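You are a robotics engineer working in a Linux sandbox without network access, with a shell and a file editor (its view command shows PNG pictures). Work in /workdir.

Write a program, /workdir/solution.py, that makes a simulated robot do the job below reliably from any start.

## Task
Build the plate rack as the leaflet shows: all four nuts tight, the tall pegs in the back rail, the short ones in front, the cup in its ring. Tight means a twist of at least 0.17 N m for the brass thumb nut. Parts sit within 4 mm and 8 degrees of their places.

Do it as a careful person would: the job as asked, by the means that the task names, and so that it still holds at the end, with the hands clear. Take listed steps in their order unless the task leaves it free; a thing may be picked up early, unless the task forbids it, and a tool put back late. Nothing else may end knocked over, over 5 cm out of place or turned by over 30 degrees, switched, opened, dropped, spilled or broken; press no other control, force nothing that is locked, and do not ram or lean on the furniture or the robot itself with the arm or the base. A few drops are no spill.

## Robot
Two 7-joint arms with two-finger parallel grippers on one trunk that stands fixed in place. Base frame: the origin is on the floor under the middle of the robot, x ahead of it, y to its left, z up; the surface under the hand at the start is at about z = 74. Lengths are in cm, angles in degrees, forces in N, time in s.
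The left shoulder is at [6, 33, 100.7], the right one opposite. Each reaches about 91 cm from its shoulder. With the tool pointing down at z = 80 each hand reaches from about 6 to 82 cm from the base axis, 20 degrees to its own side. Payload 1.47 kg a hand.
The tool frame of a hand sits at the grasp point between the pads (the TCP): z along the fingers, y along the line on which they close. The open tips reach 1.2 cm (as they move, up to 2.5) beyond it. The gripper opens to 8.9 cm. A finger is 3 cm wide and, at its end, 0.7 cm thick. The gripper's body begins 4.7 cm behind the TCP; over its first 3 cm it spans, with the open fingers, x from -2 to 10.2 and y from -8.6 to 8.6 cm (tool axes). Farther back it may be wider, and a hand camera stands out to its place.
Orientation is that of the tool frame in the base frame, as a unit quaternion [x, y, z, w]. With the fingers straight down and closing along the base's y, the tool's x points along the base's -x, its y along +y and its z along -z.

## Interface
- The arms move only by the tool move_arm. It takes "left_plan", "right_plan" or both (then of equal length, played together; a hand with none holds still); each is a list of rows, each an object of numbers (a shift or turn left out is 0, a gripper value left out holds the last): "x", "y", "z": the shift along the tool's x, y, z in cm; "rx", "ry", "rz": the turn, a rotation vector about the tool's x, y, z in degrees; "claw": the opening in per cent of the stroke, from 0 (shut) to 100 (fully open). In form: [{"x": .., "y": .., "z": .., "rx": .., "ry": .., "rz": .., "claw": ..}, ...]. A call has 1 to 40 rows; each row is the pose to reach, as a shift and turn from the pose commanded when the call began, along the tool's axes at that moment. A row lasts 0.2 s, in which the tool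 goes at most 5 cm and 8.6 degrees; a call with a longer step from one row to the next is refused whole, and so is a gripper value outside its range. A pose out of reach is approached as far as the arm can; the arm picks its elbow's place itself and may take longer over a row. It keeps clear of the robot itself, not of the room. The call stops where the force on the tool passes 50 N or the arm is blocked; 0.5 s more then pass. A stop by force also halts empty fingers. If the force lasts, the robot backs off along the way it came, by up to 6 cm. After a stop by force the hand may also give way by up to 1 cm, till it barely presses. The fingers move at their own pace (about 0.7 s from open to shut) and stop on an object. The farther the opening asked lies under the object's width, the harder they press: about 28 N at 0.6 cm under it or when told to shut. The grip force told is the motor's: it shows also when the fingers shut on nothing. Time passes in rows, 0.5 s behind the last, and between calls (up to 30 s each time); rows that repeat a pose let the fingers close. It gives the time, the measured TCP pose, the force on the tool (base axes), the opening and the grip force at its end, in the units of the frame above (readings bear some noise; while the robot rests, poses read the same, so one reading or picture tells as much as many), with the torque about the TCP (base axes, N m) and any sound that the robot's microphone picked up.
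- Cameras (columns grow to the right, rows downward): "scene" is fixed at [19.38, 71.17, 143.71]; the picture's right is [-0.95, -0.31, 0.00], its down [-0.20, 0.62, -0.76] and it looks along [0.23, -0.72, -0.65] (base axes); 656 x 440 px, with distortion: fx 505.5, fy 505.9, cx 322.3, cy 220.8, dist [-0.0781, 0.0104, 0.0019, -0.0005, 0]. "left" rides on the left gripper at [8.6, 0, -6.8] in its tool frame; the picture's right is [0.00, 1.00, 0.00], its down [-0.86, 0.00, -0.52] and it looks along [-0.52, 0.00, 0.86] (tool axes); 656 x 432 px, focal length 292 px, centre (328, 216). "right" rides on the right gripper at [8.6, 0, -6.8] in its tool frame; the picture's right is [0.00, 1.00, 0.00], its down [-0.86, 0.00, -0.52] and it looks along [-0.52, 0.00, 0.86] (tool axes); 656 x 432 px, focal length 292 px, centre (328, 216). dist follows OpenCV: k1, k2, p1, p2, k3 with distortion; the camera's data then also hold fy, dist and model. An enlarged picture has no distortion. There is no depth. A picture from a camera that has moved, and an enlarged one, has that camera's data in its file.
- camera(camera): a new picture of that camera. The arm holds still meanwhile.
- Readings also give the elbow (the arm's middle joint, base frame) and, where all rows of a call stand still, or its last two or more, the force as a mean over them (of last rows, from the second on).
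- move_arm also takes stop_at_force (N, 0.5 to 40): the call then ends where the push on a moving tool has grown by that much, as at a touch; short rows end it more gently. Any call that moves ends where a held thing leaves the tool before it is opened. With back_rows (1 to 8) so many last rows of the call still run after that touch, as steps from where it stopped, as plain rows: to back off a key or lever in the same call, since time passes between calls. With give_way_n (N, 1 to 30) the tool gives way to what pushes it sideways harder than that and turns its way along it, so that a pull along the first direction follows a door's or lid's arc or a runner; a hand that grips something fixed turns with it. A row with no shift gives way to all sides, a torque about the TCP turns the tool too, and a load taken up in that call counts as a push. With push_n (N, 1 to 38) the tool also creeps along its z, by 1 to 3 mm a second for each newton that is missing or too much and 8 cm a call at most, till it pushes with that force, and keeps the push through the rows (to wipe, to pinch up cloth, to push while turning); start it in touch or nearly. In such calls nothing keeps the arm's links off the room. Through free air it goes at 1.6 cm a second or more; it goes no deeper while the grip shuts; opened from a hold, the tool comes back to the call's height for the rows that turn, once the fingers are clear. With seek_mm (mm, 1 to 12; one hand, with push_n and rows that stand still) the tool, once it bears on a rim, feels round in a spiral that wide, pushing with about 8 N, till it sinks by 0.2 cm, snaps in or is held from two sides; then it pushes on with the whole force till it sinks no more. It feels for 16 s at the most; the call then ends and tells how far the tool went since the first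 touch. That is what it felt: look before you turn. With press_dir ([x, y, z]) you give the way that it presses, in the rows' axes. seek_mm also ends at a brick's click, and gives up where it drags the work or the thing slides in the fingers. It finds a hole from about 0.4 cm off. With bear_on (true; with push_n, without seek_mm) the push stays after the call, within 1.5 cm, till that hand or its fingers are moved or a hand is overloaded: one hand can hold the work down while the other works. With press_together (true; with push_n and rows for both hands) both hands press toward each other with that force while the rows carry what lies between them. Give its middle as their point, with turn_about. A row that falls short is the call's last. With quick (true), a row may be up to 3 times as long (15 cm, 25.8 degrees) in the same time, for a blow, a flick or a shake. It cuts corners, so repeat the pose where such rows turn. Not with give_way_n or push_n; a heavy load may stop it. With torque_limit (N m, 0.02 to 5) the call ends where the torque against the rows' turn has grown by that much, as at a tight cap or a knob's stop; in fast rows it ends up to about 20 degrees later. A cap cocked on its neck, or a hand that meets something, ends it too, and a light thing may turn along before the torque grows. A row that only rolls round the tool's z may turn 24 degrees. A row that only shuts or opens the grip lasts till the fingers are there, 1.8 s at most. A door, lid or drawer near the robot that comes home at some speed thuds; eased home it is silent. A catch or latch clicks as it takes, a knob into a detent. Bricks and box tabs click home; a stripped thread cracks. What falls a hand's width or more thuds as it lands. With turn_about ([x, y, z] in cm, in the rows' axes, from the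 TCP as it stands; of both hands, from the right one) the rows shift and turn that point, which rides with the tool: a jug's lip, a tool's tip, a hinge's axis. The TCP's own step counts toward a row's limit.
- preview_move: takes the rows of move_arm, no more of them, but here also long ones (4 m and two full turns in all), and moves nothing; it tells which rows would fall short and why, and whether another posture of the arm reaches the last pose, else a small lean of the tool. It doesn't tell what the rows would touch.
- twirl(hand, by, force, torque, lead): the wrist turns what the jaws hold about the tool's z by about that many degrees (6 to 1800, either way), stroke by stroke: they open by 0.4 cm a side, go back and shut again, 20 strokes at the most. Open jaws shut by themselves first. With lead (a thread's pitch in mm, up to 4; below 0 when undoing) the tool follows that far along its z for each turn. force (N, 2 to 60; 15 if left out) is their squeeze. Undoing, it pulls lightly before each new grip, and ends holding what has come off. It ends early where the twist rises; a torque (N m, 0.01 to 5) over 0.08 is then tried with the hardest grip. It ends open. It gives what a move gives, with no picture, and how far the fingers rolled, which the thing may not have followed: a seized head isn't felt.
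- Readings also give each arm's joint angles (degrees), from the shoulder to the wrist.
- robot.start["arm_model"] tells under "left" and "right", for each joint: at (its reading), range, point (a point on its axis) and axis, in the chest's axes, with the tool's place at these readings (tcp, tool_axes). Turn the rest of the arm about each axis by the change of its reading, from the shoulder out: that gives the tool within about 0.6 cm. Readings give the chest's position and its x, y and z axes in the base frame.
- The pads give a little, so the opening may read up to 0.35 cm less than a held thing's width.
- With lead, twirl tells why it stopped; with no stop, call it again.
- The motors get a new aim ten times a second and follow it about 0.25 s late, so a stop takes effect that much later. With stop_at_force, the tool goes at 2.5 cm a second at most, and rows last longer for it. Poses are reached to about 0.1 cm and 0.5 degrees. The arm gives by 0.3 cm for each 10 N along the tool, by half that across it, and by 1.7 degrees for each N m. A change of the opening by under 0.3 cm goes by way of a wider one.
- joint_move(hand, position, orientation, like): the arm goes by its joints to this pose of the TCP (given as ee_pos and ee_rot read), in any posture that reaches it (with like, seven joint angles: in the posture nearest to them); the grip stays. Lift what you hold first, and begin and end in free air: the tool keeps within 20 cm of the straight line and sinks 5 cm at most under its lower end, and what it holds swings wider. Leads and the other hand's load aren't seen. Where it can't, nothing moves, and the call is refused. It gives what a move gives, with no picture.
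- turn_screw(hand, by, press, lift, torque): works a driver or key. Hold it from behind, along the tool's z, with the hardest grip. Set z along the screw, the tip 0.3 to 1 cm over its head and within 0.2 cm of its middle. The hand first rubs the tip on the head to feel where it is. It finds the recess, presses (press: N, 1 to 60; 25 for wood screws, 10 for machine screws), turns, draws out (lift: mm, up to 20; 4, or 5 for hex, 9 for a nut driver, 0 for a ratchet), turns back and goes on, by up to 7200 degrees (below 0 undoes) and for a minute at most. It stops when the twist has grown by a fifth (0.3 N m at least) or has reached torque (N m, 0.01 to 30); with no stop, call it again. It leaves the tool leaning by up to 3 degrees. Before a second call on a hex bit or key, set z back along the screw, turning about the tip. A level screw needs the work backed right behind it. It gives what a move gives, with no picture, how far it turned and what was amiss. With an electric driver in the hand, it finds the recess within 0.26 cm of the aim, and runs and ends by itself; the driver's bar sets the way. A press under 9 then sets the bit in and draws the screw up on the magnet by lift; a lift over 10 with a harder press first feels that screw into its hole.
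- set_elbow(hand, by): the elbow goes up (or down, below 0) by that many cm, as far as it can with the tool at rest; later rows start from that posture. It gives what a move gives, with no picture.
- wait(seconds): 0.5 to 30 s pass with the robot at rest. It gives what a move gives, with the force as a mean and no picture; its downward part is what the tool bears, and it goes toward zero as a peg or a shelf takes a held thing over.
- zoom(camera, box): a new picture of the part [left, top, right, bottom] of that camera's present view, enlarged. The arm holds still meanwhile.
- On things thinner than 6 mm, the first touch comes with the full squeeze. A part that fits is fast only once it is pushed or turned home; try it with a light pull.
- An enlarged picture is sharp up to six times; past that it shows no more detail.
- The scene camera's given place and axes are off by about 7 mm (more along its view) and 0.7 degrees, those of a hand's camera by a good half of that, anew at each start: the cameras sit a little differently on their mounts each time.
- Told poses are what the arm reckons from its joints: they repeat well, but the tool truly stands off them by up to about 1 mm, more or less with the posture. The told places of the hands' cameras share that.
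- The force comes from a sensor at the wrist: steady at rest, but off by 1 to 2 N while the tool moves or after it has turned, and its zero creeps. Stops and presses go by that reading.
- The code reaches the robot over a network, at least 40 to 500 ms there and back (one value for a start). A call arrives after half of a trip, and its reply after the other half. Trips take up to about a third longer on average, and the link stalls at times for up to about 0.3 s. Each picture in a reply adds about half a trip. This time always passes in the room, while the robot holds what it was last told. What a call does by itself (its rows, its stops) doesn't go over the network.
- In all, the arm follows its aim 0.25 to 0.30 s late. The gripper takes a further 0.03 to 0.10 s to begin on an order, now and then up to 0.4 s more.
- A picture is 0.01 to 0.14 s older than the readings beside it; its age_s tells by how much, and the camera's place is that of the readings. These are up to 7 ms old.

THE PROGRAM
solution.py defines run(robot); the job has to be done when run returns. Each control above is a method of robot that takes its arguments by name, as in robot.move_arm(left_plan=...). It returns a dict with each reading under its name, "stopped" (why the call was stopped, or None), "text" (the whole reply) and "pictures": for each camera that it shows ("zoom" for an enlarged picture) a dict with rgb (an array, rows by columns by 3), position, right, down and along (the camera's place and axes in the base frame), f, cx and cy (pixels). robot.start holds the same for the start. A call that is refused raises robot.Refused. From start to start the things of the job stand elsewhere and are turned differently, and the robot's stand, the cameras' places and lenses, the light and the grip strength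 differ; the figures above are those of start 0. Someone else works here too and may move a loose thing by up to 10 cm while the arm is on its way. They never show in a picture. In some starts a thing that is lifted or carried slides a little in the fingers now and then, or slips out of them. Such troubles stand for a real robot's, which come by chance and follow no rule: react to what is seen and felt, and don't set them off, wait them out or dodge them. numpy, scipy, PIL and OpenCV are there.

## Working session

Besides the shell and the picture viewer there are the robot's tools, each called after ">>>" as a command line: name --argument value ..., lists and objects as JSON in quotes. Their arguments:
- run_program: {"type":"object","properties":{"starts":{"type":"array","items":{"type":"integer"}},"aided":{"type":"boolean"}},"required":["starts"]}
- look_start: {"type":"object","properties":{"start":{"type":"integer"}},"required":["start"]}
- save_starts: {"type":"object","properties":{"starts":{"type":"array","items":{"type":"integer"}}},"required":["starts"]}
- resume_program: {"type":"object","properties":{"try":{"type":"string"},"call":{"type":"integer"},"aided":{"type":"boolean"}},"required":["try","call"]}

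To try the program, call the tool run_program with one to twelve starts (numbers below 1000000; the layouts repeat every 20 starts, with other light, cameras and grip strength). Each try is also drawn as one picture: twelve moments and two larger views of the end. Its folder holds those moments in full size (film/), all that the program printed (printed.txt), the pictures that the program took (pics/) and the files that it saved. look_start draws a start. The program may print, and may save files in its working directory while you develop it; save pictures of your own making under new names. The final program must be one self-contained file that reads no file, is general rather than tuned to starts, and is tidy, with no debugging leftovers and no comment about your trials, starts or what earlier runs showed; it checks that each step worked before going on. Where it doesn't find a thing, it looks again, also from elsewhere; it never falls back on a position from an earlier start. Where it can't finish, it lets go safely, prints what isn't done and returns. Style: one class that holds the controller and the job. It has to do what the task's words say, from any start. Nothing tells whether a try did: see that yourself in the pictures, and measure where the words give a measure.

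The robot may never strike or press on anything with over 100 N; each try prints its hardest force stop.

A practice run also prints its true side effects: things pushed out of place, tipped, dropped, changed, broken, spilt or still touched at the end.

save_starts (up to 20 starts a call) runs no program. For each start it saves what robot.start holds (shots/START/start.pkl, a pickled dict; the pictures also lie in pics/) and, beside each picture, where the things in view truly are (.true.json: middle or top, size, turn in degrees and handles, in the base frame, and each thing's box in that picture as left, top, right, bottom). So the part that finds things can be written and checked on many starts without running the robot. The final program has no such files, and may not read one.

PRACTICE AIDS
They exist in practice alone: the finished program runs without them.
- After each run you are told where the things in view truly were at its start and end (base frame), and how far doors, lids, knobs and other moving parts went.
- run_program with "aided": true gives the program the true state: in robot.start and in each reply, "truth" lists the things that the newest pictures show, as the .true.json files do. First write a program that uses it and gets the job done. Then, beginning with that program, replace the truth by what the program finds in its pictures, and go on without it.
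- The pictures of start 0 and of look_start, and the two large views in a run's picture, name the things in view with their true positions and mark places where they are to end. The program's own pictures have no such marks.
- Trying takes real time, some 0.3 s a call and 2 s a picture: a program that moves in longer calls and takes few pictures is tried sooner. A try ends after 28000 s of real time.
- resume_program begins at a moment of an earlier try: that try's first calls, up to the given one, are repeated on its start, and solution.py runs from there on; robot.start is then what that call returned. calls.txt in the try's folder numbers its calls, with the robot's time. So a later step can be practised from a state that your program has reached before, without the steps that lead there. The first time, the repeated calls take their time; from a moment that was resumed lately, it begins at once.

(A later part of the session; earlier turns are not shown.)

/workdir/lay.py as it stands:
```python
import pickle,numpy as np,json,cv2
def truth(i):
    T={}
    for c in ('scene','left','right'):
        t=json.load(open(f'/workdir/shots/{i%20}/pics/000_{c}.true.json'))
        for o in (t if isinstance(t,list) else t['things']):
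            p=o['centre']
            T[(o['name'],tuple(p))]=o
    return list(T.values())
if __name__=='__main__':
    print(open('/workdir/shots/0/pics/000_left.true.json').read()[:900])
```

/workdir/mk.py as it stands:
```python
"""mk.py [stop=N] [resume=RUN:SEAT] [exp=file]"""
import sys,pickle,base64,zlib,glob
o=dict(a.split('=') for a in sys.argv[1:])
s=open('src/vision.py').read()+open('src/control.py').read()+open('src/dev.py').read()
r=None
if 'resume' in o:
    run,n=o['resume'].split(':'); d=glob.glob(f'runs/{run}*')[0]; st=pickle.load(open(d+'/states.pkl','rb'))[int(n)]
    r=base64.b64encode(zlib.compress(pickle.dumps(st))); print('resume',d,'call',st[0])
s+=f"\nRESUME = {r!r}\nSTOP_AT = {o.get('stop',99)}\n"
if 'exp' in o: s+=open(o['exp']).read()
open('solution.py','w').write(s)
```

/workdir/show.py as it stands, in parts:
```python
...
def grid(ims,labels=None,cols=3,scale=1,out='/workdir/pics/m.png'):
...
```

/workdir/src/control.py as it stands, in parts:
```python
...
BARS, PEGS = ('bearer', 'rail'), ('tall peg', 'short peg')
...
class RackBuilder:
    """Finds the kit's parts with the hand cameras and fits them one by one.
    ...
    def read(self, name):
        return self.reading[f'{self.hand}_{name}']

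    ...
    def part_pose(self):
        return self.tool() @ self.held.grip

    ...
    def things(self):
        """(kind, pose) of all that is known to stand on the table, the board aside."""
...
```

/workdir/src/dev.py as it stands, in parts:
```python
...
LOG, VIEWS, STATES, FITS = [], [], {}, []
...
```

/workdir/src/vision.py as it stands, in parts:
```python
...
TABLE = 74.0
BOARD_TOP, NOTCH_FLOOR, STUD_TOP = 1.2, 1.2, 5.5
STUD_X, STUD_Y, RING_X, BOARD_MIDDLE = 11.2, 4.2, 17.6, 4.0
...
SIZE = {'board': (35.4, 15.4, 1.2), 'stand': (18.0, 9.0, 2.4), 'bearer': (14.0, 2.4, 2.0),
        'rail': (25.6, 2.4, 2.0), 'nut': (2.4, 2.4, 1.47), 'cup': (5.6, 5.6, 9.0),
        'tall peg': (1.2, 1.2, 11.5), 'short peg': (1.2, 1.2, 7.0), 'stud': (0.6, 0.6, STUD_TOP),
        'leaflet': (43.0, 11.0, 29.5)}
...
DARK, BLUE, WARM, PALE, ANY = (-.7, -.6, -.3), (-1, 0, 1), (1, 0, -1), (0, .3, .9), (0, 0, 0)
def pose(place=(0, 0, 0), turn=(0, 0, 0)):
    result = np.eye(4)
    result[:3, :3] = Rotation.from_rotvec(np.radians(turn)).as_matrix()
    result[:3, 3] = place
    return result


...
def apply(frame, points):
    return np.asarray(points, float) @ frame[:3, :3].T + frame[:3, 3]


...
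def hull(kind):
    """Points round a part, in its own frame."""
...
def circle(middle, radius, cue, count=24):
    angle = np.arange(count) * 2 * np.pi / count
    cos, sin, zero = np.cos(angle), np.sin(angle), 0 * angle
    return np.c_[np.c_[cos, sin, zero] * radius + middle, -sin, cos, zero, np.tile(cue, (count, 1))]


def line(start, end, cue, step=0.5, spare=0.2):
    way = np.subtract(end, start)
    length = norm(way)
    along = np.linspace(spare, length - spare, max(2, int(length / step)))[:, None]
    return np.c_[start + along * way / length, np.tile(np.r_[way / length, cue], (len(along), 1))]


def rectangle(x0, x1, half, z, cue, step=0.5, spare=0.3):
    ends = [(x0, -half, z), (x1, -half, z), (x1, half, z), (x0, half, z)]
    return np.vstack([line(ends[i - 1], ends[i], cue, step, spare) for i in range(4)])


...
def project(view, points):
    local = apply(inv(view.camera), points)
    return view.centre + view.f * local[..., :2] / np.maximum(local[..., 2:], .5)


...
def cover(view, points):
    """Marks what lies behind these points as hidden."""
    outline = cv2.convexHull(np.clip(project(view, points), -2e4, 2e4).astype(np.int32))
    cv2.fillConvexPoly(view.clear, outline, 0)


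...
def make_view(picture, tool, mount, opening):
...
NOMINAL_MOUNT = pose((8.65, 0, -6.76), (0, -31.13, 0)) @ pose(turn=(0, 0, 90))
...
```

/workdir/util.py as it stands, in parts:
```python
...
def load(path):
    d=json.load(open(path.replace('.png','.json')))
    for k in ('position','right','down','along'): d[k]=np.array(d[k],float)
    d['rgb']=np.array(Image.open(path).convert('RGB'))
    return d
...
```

>>> run_program --starts '[20]' --aided true

```text
start 20: the program ran to its end; ended at 126 s after 61 calls; force stops 0; side effects: pr bearer0 is still touched; picture: runs/009_start20/film.png
truly, at the start (base frame, cm): blue drip board middle [52.7, 5.8, 76.8], turned -91.0 degrees; notched bearer middle [48.7, 28.8, 75.0], turned -96.0 degrees; peg rail middle [30.4, 6.2, 75.0], turned -87.0 degrees; notched bearer middle [55.9, 35.2, 75.0], turned -91.0 degrees; peg rail middle [36.8, 6.2, 75.0], turned -83.0 degrees; short peg middle [59.7, -24.4, 77.9], turned -83.0 degrees; short peg middle [56.1, -24.8, 77.9], turned -83.0 degrees; short peg middle [52.6, -25.3, 77.9], turned -83.0 degrees; short peg middle [49.0, -25.7, 77.9], turned -83.0 degrees; short peg middle [45.4, -26.1, 77.9], turned -83.0 degrees; tall peg middle [60.4, -29.9, 80.1], turned -83.0 degrees; tall peg middle [56.8, -30.4, 80.1], turned -83.0 degrees; tall peg middle [53.2, -30.8, 80.1], turned -83.0 degrees; tall peg middle [49.7, -31.2, 80.1], turned -83.0 degrees; tall peg middle [46.1, -31.7, 80.1], turned -83.0 degrees; cutlery cup middle [34.3, 32.9, 78.5], turned -77.0 degrees
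truly, at the end (base frame, cm): blue drip board middle [52.7, 5.8, 76.8], turned -91.0 degrees; notched bearer middle [31.9, 60.0, 104.1], turned -44.0 degrees; peg rail middle [30.4, 6.2, 75.0], turned -87.0 degrees; notched bearer middle [55.9, 35.2, 75.0], turned -91.0 degrees; peg rail middle [36.8, 6.2, 75.0], turned -83.0 degrees; short peg middle [56.1, -24.8, 77.9], turned -83.0 degrees; short peg middle [52.6, -25.3, 77.9], turned -83.0 degrees; short peg middle [49.0, -25.7, 77.9], turned -83.0 degrees; short peg middle [45.4, -26.1, 77.9], turned -83.0 degrees; tall peg middle [60.4, -29.9, 80.1], turned -83.0 degrees; tall peg middle [56.8, -30.4, 80.1], turned -83.0 degrees; tall peg middle [53.2, -30.8, 80.1], turned -83.0 degrees; tall peg middle [49.7, -31.2, 80.1], turned -83.0 degrees; tall peg middle [46.1, -31.7, 80.1], turned -83.0 degrees; cutlery cup middle [34.3, 32.9, 78.5], turned -77.0 degrees; brass thumb nut middle [31.4, -13.9, 74.7], turned -20.0 degrees
Trying again: the bearer does not sit in the fingers as it should.
Trying again: the bearer does not sit in the fingers as it should.
Trying again: the bearer does not sit in the fingers as it should.
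Trying again: the bearer does not sit in the fingers as it should.
Trying again: the bearer does not sit in the fingers as it should.
Stopped: a step went wrong time and again. Not done: bearer, bearer, rail, rail, nut, nut, nut, nut, tall peg, tall peg, tall peg, tall peg, tall peg, short peg, short peg, short peg, short peg, short peg, cup
```

```bash
cd /workdir && cat > dv.py <<'E'
import pickle,time,glob,sys
exec(open('/workdir/src/vision.py').read()+open('/workdir/src/control.py').read())
from show import shots, grid
from lay import truth
np.set_printoptions(linewidth=200,suppress=True,precision=2)
def log(*a): print(*(f'{x:.3f}' if isinstance(x,float) else x for x in a))
def views(run):
    V=[]
    for f in sorted(glob.glob(f'/workdir/runs/{run}/views*.pkl')): V+=pickle.load(open(f,'rb'))
    return V
def builder(s):
    """a builder frozen at a saved view"""
    b=RackBuilder.__new__(RackBuilder); vars(b).update(pickle.loads(s['state']))
    p=dict(s,rgb=cv2.imdecode(np.frombuffer(s['rgb'],np.uint8),1))
    v=make_view(p,s['tool'],b.mounts.get(b.hand,NOMINAL_MOUNT),s['opening']); v.tag=s['tag']
    b.tool=lambda: s['tool']; b.look=lambda *a: v; b.reading={b.hand+'_opening':s['opening']}
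    return b,v
def draw(v,fits=(),k=2,mask=True):
    im=v.rgb.copy()
    if mask: im[v.clear==0]=im[v.clear==0]*.8+(0,0,70)
    im=cv2.resize(im,None,fx=k,fy=k,interpolation=cv2.INTER_CUBIC).clip(0,255).astype('u1')
    for f in fits:
        m=f.match
        if m is None: continue
        for p,g in zip(project(v,apply(f.pose,m.points)),m.good):
            cv2.circle(im,tuple(int(x) for x in (p+.5)*k),2,(0,255,0) if g else (255,0,255),-1)
    return im
def tpose(o):
    n=o['name'];c=o['centre']
    if 'board' in n: return 'board',pose((c[0],c[1],74),(0,0,o['yaw']))@pose((-4,0,0))
    if 'bearer' in n: return 'bearer',pose((c[0],c[1],c[2]-1),(0,0,o['yaw']+90))
    for k in ('rail','cup','nut','tall peg','short peg'):
        if k in n: return k,pose((c[0],c[1],c[2]-SIZE[k][2]/2),(0,0,o['yaw']))
    return n,None
_fit=fit; FITS=[]
def fit(view,*a,**k):
    r=_fit(view,*a,**k); FITS.append((view,a[0],r)); return r
if __name__=='__main__':
    V=views(sys.argv[1]); idx=[i for a in sys.argv[4:] for i in range(int(a.split('-')[0]),min(len(V),int(a.split('-')[-1])+1))]
    grid([builder(V[i])[1].rgb for i in idx],[f"{i} {V[i]['tag']}" for i in idx],int(sys.argv[2]),float(sys.argv[3]))
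E
head -62 runs/009_start20/log.txt | sed -E 's/ F \[[^]]*\] M \[[^]]*\]//' | cut -c1-170; python3 - <<'E'
from dv import *
V=views('009_start20'); ims=[]
for i,s in enumerate(V):
    if s['tag']=='measure_grip':
        b,v=builder(s); print(b.held.grip); f=fit(v,'bearer',b.part_pose(),(.01,0,0,0,0,0),(.1,)); ims.append(draw(v,[f])); break
grid(ims,None,1,.6)
E
```

```text
#1 t1.6 r mv 5  [ 36.8  -28.01 107.85] [-179.9    0.     0. ] o 8.880 J7 -139.300 ez 123  
#2 t3.0 r set_elbow  {'by': 25} [ 36.8  -27.98 107.85] [-179.9    0.     0. ] o 8.880 J7 -162.100 ez 128  
#3 t8.4 r mv 24  [ 33.24 -51.76 106.56] [12.  -0.   0.1] o 8.880 J7 -41.100 ez 129  
#4 t11.2 r mv 11  [ 31.97 -59.98 106.05] [-46.    0.3   0. ] o 8.880 J7 3.400 ez 130  
#5 V0 survey 1.000
#6 t15.1 l mv 14  [ 53.42   8.52 103.88] [-111.1   15.1    0.2] o 8.880 J7 -94.900 ez 129  
#7 V1 view_from_above 1.000
#8 t19.8 l mv 18  [ 46.54   9.71 104.84] [-8.4 15.  -0.1] o 8.880 J7 26.100 ez 130  
#9 V2 view_from_above 1.000
board [ 52.97  10.07  74.    -0.    -0.   -90.76] leaflet [ 26.9    7.64  74.     0.     0.   -89.8 ]
#10 t24.2 l mv 13  [23.85  3.46 84.49] [16.4 44.9  0.1] o 8.880 J7 130.300 ez 129  
#11 V3 view_from_above 1.000
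#12 t26.9 l mv 10  [24.76 10.39 97.97] [-23.6  30.    0.1] o 8.880 J7 46.600 ez 120  
#13 V4 view_from_above 1.000
#14 t29.6 l mv 10  [23.84  3.49 84.51] [16.2 45.1  0. ] o 8.880 J7 130.800 ez 129  
#15 V5 view_from_above 1.000
mount left [ 0.48  0.03  0.24 -0.2  -0.05 -0.35] 0.030 6
mount left [ 0.51  0.01  0.25 -0.19 -0.1  -0.5 ] 0.030 6
#16 t32.5 l mv 10  [31.87 12.51 99.01] [-7.5 44.8  0. ] o 8.880 J7 65.400 ez 121  
#17 V6 view_from_above 1.000
board [ 52.8    9.87  74.    -0.    -0.   -90.23] leaflet [ 63.14   5.23  74.     0.     0.   -89.29]
stock bearer [([55.66, 35.37, 74.  , -0.62]), ([48.63, 28.81, 74.  , -5.31])] 0
stock rail [([36.99,  6.05, 74.  , 97.53])] 0
stock nut [([ 31.74, -14.09,  74.  ,   0.  ]), ([ 32.89, -21.43,  74.  ,   0.  ]), ([ 38.68, -23.49,  74.  ,   0.  ])] 0
stock cup [([34.08, 32.76, 74.  ,  0.  ])] 0
#18 t38.1 l mv 17  [46.18 28.34 98.76] [78.5 15.1  0. ] o 8.880 J7 99.000 ez 130  
#19 V7 view_from_above 1.000
stock bearer [([48.78, 28.8 , 74.  , -5.41]), ([55.82, 35.35, 74.  , -0.8 ])] 0
stock rail [([37.14,  6.16, 74.  , 97.31]), ([ 30.69,   6.09,  74.  , -86.62])] 0
stock cup [([34.29, 32.83, 74.  ,  0.  ])] 0
==== SEAT 0 call 19
plan bearer left 0.029 [48.78 28.8  76.85 -5.41  0.  ] [52.75 -1.33 78.05 -0.23  0.  ] 0
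#20 t43.2 l mv 16  [48.86 28.78 83.36] [-5.5 -0.1  0.2] o 3.290 J7 -1.100 ez 130  
#21 V8 look_closely 1.100
#22 t44.9 l mv 5  [48.76 28.59 78.97] [-5.5  0.2 -0. ] o 3.290 J7 -1.600 ez 128  
#23 t47.0 l mv 8 {'stop_at_force': 7} [48.8  28.57 76.88] [-5.5  0.2 -0. ] o 3.290 J7 -2.300 ez 128  
#24 t48.2 l mv 2  [48.8  28.57 76.89] [-5.5  0.2  0.1] o 2.400 J7 -2.300 ez 128  
#25 t51.6 l mv 14  [52.77  2.03 84.62] [-0.3  0.2 -0.2] o 2.400 J7 33.300 ez 125  
#26 V9 measure_grip 1.300
grip bearer change [-0.01 -0.13 -0.04 -0.    0.13  0.13] 0.798 0.811
#27 V10 over_seat 1.000
#28 t54.4 l mv 7  [52.73 -1.44 82.67] [-0.3  0.2 -0.2] o 2.400 J7 36.500 ez 123  
bring [-0.05  0.01  0.03] 0
#29 t57.0 l mv 30 {'stop_at_force': 6} [52.67 -1.43 82.3 ] [-0.3  0.1 -0.2] o 2.400 J7 36.500 ez 123 stopped in row 10: FORCE LINE 
gap bearer 4.201 [-0.02 -0.  ]
#30 t64.9 l mv 3 {'push_n': 8, 'seek_mm': 3} [52.6  -1.52 78.11] [-1.   0.2 -0.2] o 2.400 J7 36.200 ez 122 stopped in row 3: it sank and bears again, or is held from two 
gap after seek bearer 0.011 [-0.08 -0.09]
#31 V11 measure_grip 1.300
grip bearer change [-0.01 -0.02 -0.03  0.   -0.06  0.21] 0.550 0.820
TROUBLE the bearer does not sit in the fingers as it should
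#32 t67.7 l mv 7  [52.69  1.86 84.61] [-0.3 -0.  -0. ] o 2.400 J7 33.400 ez 125  
#33 V12 measure_grip 1.300
grip bearer change [-0.01 -0.02 -0.01 -0.    0.01  0.27] 0.760 0.820
TROUBLE the bearer does not sit in the fingers as it should
#34 t70.0 l mv 5  [52.69  1.86 84.61] [-0.3 -0.  -0. ] o 2.400 J7 33.400 ez 125  
#35 V13 measure_grip 1.300
grip bearer change [-0.01 -0.02 -0.01 -0.    0.01  0.28] 0.780 0.820
#36 V14 over_seat 1.000
#37 t72.8 l mv 7  [52.67 -1.37 82.68] [-0.3 -0.  -0. ] o 2.400 J7 36.400 ez 124  
bring [ 0.03 -0.02  0.05] 0
#38 t75.5 l mv 30 {'stop_at_force': 6} [52.67 -1.41 82.34] [-0.3  0.2  0.1] o 2.400 J7 36.400 ez 123 stopped in row 10: FORCE LINE 
gap bearer 4.215 [-0.02 -0.03]
[[ 1.    0.    0.   -0.04]
 [ 0.   -1.    0.    0.  ]
 [ 0.    0.   -1.    2.89]
 [ 0.    0.    0.    1.  ]]
```

View /workdir/pics/m.png

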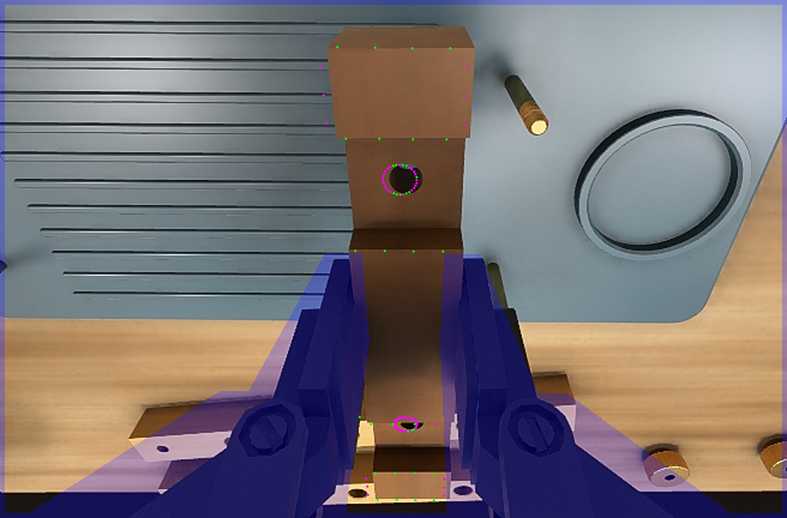

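```bash
cd /workdir && cat > ed.py <<'E'
def edit(path,*pairs):
    s=open('/workdir/src/'+path+'.py').read()
    for a,b in pairs:
        if isinstance(a,tuple):
            i=s.index(a[0]);j=s.index(a[1],i+1);s=s[:i]+b+s[j:]
        else:
            assert s.count(a)==1,(s.count(a),a)
            s=s.replace(a,b)
    open('/workdir/src/'+path+'.py','w').write(s)
E
python3 - <<'E'
from ed import edit
edit('vision',("""        parts = [circle((x, 0, NOTCH_FLOOR), .35, DARK, 32) for x in (-STUD_Y, STUD_Y)]
        parts += [rectangle(a, b, width / 2, height, ANY) for""","""        holes = np.vstack([circle((x, 0, NOTCH_FLOOR), .35, DARK, 32) for x in (-STUD_Y, STUD_Y)])
        leaves_notch = holes[:, 0] + (eye[0] - holes[:, 0]) * (height - NOTCH_FLOOR) / (eye[2] - NOTCH_FLOOR)
        parts = [holes[abs(abs(leaves_notch) - STUD_Y) < 1.1]]
        parts += [rectangle(a, b, width / 2, height, ANY, .35) for"""),
(('    radius, least, most = {','    colour = np.median'),"""    radius, least, most = {'nut': (.75, (.72, .2), (1.1, 1.1)), 'cup': (2.6, (.6, .2), (1, .8)),
                           'stand': (1.5, (.85, .7), (1.2, 1.3)), 'leaflet': (0, (.85, .7), (1.2, 1.3))}.get(kind, (1, 0, 9))
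    spots = line((-15, .3, 1.1), (15, .3, 1.1), ANY) if kind == 'leaflet' else circle((0, 0, SIZE[kind][2]), radius, ANY)
    pixels = project(view, apply(frame, spots[:, :3]))
"""))
edit('control',("""        freedom = (.3, .1, .1, .3 if""","""        for other, at in self.things():
            if other == 'stud' and kind in BARS and self.part_pose()[2, 3] < TABLE + STUD_TOP - 1:
                cover(view, apply(at, hull(other) * (1.5, 1.5, 1.03)))
        freedom = (.3, .1, .1, .3 if"""))
edit('dev',("""'F', np.array(r[h + '_ft_force']), 'M', np.array(r[h + '_moment']), 'o', r[h + '_opening'],
                    'J7', r[h + '_joint angles'][6],""","""*(('F', np.array(r[h + '_ft_force']), 'M', np.array(r[h + '_moment'])) if len(k) > 1 and 'elbow' not in name else ()), f"o{r[h + '_opening']}",
                    'J', round(r[h + '_joint angles'][6]),"""),
("""    LOG.append(' '.join(f'{x:.3f}' if isinstance(x, float) else str(x) for x in a).replace('array', ''))""","""    LOG.append(' '.join(' '.join(f'{x:.3g}' if isinstance(x, float) else str(x) for x in a).replace('array', '').replace('[ ', '[').split()).replace(' ]', ']').replace('[ ', '['))"""))
E
python3 mk.py stop=9
```

```text
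(no output)
```

>>> run_program --starts '[20,21,35]' --aided true

```text
start 20: the program ran to its end; ended at 77 s after 36 calls; force stops 0; side effects: pr bearer0 is still touched; picture: runs/010_start20/film.png
truly, at the start (base frame, cm): blue drip board middle [52.7, 5.8, 76.8], turned -91.0 degrees; notched bearer middle [48.7, 28.8, 75.0], turned -96.0 degrees; peg rail middle [30.4, 6.2, 75.0], turned -87.0 degrees; notched bearer middle [55.9, 35.2, 75.0], turned -91.0 degrees; peg rail middle [36.8, 6.2, 75.0], turned -83.0 degrees; short peg middle [59.7, -24.4, 77.9], turned -83.0 degrees; short peg middle [56.1, -24.8, 77.9], turned -83.0 degrees; short peg middle [52.6, -25.3, 77.9], turned -83.0 degrees; short peg middle [49.0, -25.7, 77.9], turned -83.0 degrees; short peg middle [45.4, -26.1, 77.9], turned -83.0 degrees; tall peg middle [60.4, -29.9, 80.1], turned -83.0 degrees; tall peg middle [56.8, -30.4, 80.1], turned -83.0 degrees; tall peg middle [53.2, -30.8, 80.1], turned -83.0 degrees; tall peg middle [49.7, -31.2, 80.1], turned -83.0 degrees; tall peg middle [46.1, -31.7, 80.1], turned -83.0 degrees; cutlery cup middle [34.3, 32.9, 78.5], turned -77.0 degrees
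truly, at the end (base frame, cm): blue drip board middle [52.7, 5.8, 76.8], turned -91.0 degrees; notched bearer middle [31.9, 60.0, 104.1], turned -44.0 degrees; peg rail middle [30.4, 6.2, 75.0], turned -87.0 degrees; notched bearer middle [55.9, 35.2, 75.0], turned -91.0 degrees; peg rail middle [36.8, 6.2, 75.0], turned -83.0 degrees; short peg middle [56.1, -24.8, 77.9], turned -83.0 degrees; short peg middle [52.6, -25.3, 77.9], turned -83.0 degrees; short peg middle [49.0, -25.7, 77.9], turned -83.0 degrees; short peg middle [45.4, -26.1, 77.9], turned -83.0 degrees; tall peg middle [60.4, -29.9, 80.1], turned -83.0 degrees; tall peg middle [56.8, -30.4, 80.1], turned -83.0 degrees; tall peg middle [53.2, -30.8, 80.1], turned -83.0 degrees; tall peg middle [49.7, -31.2, 80.1], turned -83.0 degrees; tall peg middle [46.1, -31.7, 80.1], turned -83.0 degrees; cutlery cup middle [34.3, 32.9, 78.5], turned -77.0 degrees; brass thumb nut middle [31.4, -13.9, 74.7], turned -20.0 degrees
Trying again: the bearer does not sit in the fingers as it should.
Trying again: the bearer does not sit in the fingers as it should.
Trying again: the bearer does not sit in the fingers as it should.
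Trying again: the bearer does not sit in the fingers as it should.
Trying again: the bearer does not sit in the fingers as it should.
Stopped: a step went wrong time and again. Not done: bearer, bearer, rail, rail, nut, nut, nut, nut, tall peg, tall peg, tall peg, tall peg, tall peg, short peg, short peg, short peg, short peg, short peg, cup

start 21: the program ran to its end; ended at 408 s after 229 calls; force stops 1, the hardest at 63 N; side effects: pr nut0 is still touched; picture: runs/010_start21/film.png
truly, at the start (base frame, cm): blue drip board middle [47.3, 24.9, 76.8], turned -91.0 degrees; notched bearer middle [33.6, 54.4, 75.0], turned -60.0 degrees; peg rail middle [27.2, 23.2, 75.0], turned -82.0 degrees; notched bearer middle [59.1, 53.7, 75.0], turned -96.0 degrees; peg rail middle [36.2, 35.4, 75.0], turned -89.0 degrees; short peg middle [59.7, -6.0, 77.9], turned -104.0 degrees; short peg middle [56.2, -5.1, 77.9], turned -104.0 degrees; short peg middle [52.7, -4.2, 77.9], turned -104.0 degrees; short peg middle [49.2, -3.4, 77.9], turned -104.0 degrees; short peg middle [45.7, -2.5, 77.9], turned -104.0 degrees; tall peg middle [58.3, -11.4, 80.1], turned -104.0 degrees; tall peg middle [54.8, -10.5, 80.1], turned -104.0 degrees; tall peg middle [51.3, -9.7, 80.1], turned -104.0 degrees; tall peg middle [47.8, -8.8, 80.1], turned -104.0 degrees; tall peg middle [44.3, -7.9, 80.1], turned -104.0 degrees; cutlery cup middle [28.4, 41.8, 78.5], turned 104.0 degrees
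truly, at the end (base frame, cm): blue drip board middle [47.0, 24.7, 76.8], turned -92.0 degrees; notched bearer middle [46.7, 17.5, 76.2], turned -93.0 degrees; peg rail middle [51.3, 28.5, 77.4], turned -92.0 degrees; notched bearer middle [47.5, 39.9, 76.2], turned -92.0 degrees; peg rail middle [42.9, 28.8, 77.4], turned -92.0 degrees; short peg middle [49.2, -3.4, 77.9], turned -104.0 degrees; short peg middle [45.7, -2.5, 77.9], turned -104.0 degrees; tall peg middle [51.3, -9.7, 80.1], turned -104.0 degrees; tall peg middle [47.8, -8.8, 80.1], turned -104.0 degrees; tall peg middle [44.3, -7.9, 80.1], turned -104.0 degrees; cutlery cup middle [28.4, 41.8, 78.5], turned 104.0 degrees; brass thumb nut middle [31.7, 59.7, 104.1], turned -86.0 degrees; brass thumb nut middle [31.5, 1.0, 74.7], turned -76.0 degrees; brass thumb nut middle [38.6, -13.3, 74.7], turned -56.0 degrees; brass thumb nut middle [37.5, -19.3, 74.7], turned 161.0 degrees; spray arm middle [29.5, -58.7, 74.9], turned -90.0 degrees
Trying again: the bearer does not sit in the fingers as it should.
Trying again: the bearer does not sit in the fingers as it should.
Trying again: the bearer does not sit in the fingers as it should.
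Trying again: the place for the nut is not to be seen.
Trying again: the place for the nut is not to be seen.
Trying again: the place for the nut is not to be seen.
Trying again: the place for the nut is not to be seen.
Trying again: the arm was held up on its way (stopped in row 10 (left hand): the force on the tool passed its limit at 63 N (the readings are from after the stop); the commanded pose is now the measured one).
Stopped: a step went wrong time and again. Not done: nut, nut, nut, nut, tall peg, tall peg, tall peg, tall peg, tall peg, short peg, short peg, short peg, short peg, short peg, cup

start 35: the program ran to its end; ended at 132 s after 57 calls; force stops 0; side effects: pr bearer0 is still touched; picture: runs/010_start35/film.png
truly, at the start (base frame, cm): blue drip board middle [57.8, 17.1, 76.8], turned -90.0 degrees; notched bearer middle [56.6, 41.7, 75.0], turned -98.0 degrees; peg rail middle [37.3, 18.7, 75.0], turned -88.0 degrees; notched bearer middle [57.0, 50.9, 75.0], turned 98.0 degrees; peg rail middle [46.4, 14.2, 75.0], turned -93.0 degrees; short peg middle [74.2, -9.9, 77.9], turned -100.0 degrees; short peg middle [70.6, -9.2, 77.9], turned -100.0 degrees; short peg middle [67.1, -8.6, 77.9], turned -100.0 degrees; short peg middle [63.5, -8.0, 77.9], turned -100.0 degrees; short peg middle [60.0, -7.3, 77.9], turned -100.0 degrees; tall peg middle [73.2, -15.4, 80.1], turned -100.0 degrees; tall peg middle [69.6, -14.7, 80.1], turned -100.0 degrees; tall peg middle [66.1, -14.1, 80.1], turned -100.0 degrees; tall peg middle [62.5, -13.5, 80.1], turned -100.0 degrees; tall peg middle [59.0, -12.8, 80.1], turned -100.0 degrees; cutlery cup middle [42.8, 39.0, 78.5], turned -140.0 degrees
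truly, at the end (base frame, cm): blue drip board middle [57.8, 17.1, 76.8], turned -90.0 degrees; notched bearer middle [32.0, 60.0, 104.2], turned -44.0 degrees; peg rail middle [37.3, 18.7, 75.0], turned -88.0 degrees; peg rail middle [46.4, 14.2, 75.0], turned -93.0 degrees; short peg middle [74.2, -9.9, 77.9], turned -100.0 degrees; short peg middle [70.6, -9.2, 77.9], turned -100.0 degrees; short peg middle [67.1, -8.6, 77.9], turned -100.0 degrees; short peg middle [63.5, -8.0, 77.9], turned -100.0 degrees; short peg middle [60.0, -7.3, 77.9], turned -100.0 degrees; tall peg middle [73.2, -15.4, 80.1], turned -100.0 degrees; tall peg middle [69.6, -14.7, 80.1], turned -100.0 degrees; tall peg middle [66.1, -14.1, 80.1], turned -100.0 degrees; tall peg middle [62.5, -13.5, 80.1], turned -100.0 degrees; tall peg middle [59.0, -12.8, 80.1], turned -100.0 degrees; cutlery cup middle [42.8, 39.0, 78.5], turned -140.0 degrees; brass thumb nut middle [47.8, -4.7, 74.7], turned -94.0 degrees
Trying again: the bearer does not sit in the fingers as it should.
Trying again: the bearer does not sit in the fingers as it should.
Trying again: the bearer does not sit in the fingers as it should.
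Trying again: the bearer does not sit in the fingers as it should.
Trying again: the bearer does not sit in the fingers as it should.
Stopped: a step went wrong time and again. Not done: bearer, bearer, rail, rail, nut, nut, nut, nut, tall peg, tall peg, tall peg, tall peg, tall peg, short peg, short peg, short peg, short peg, short peg, cup
```

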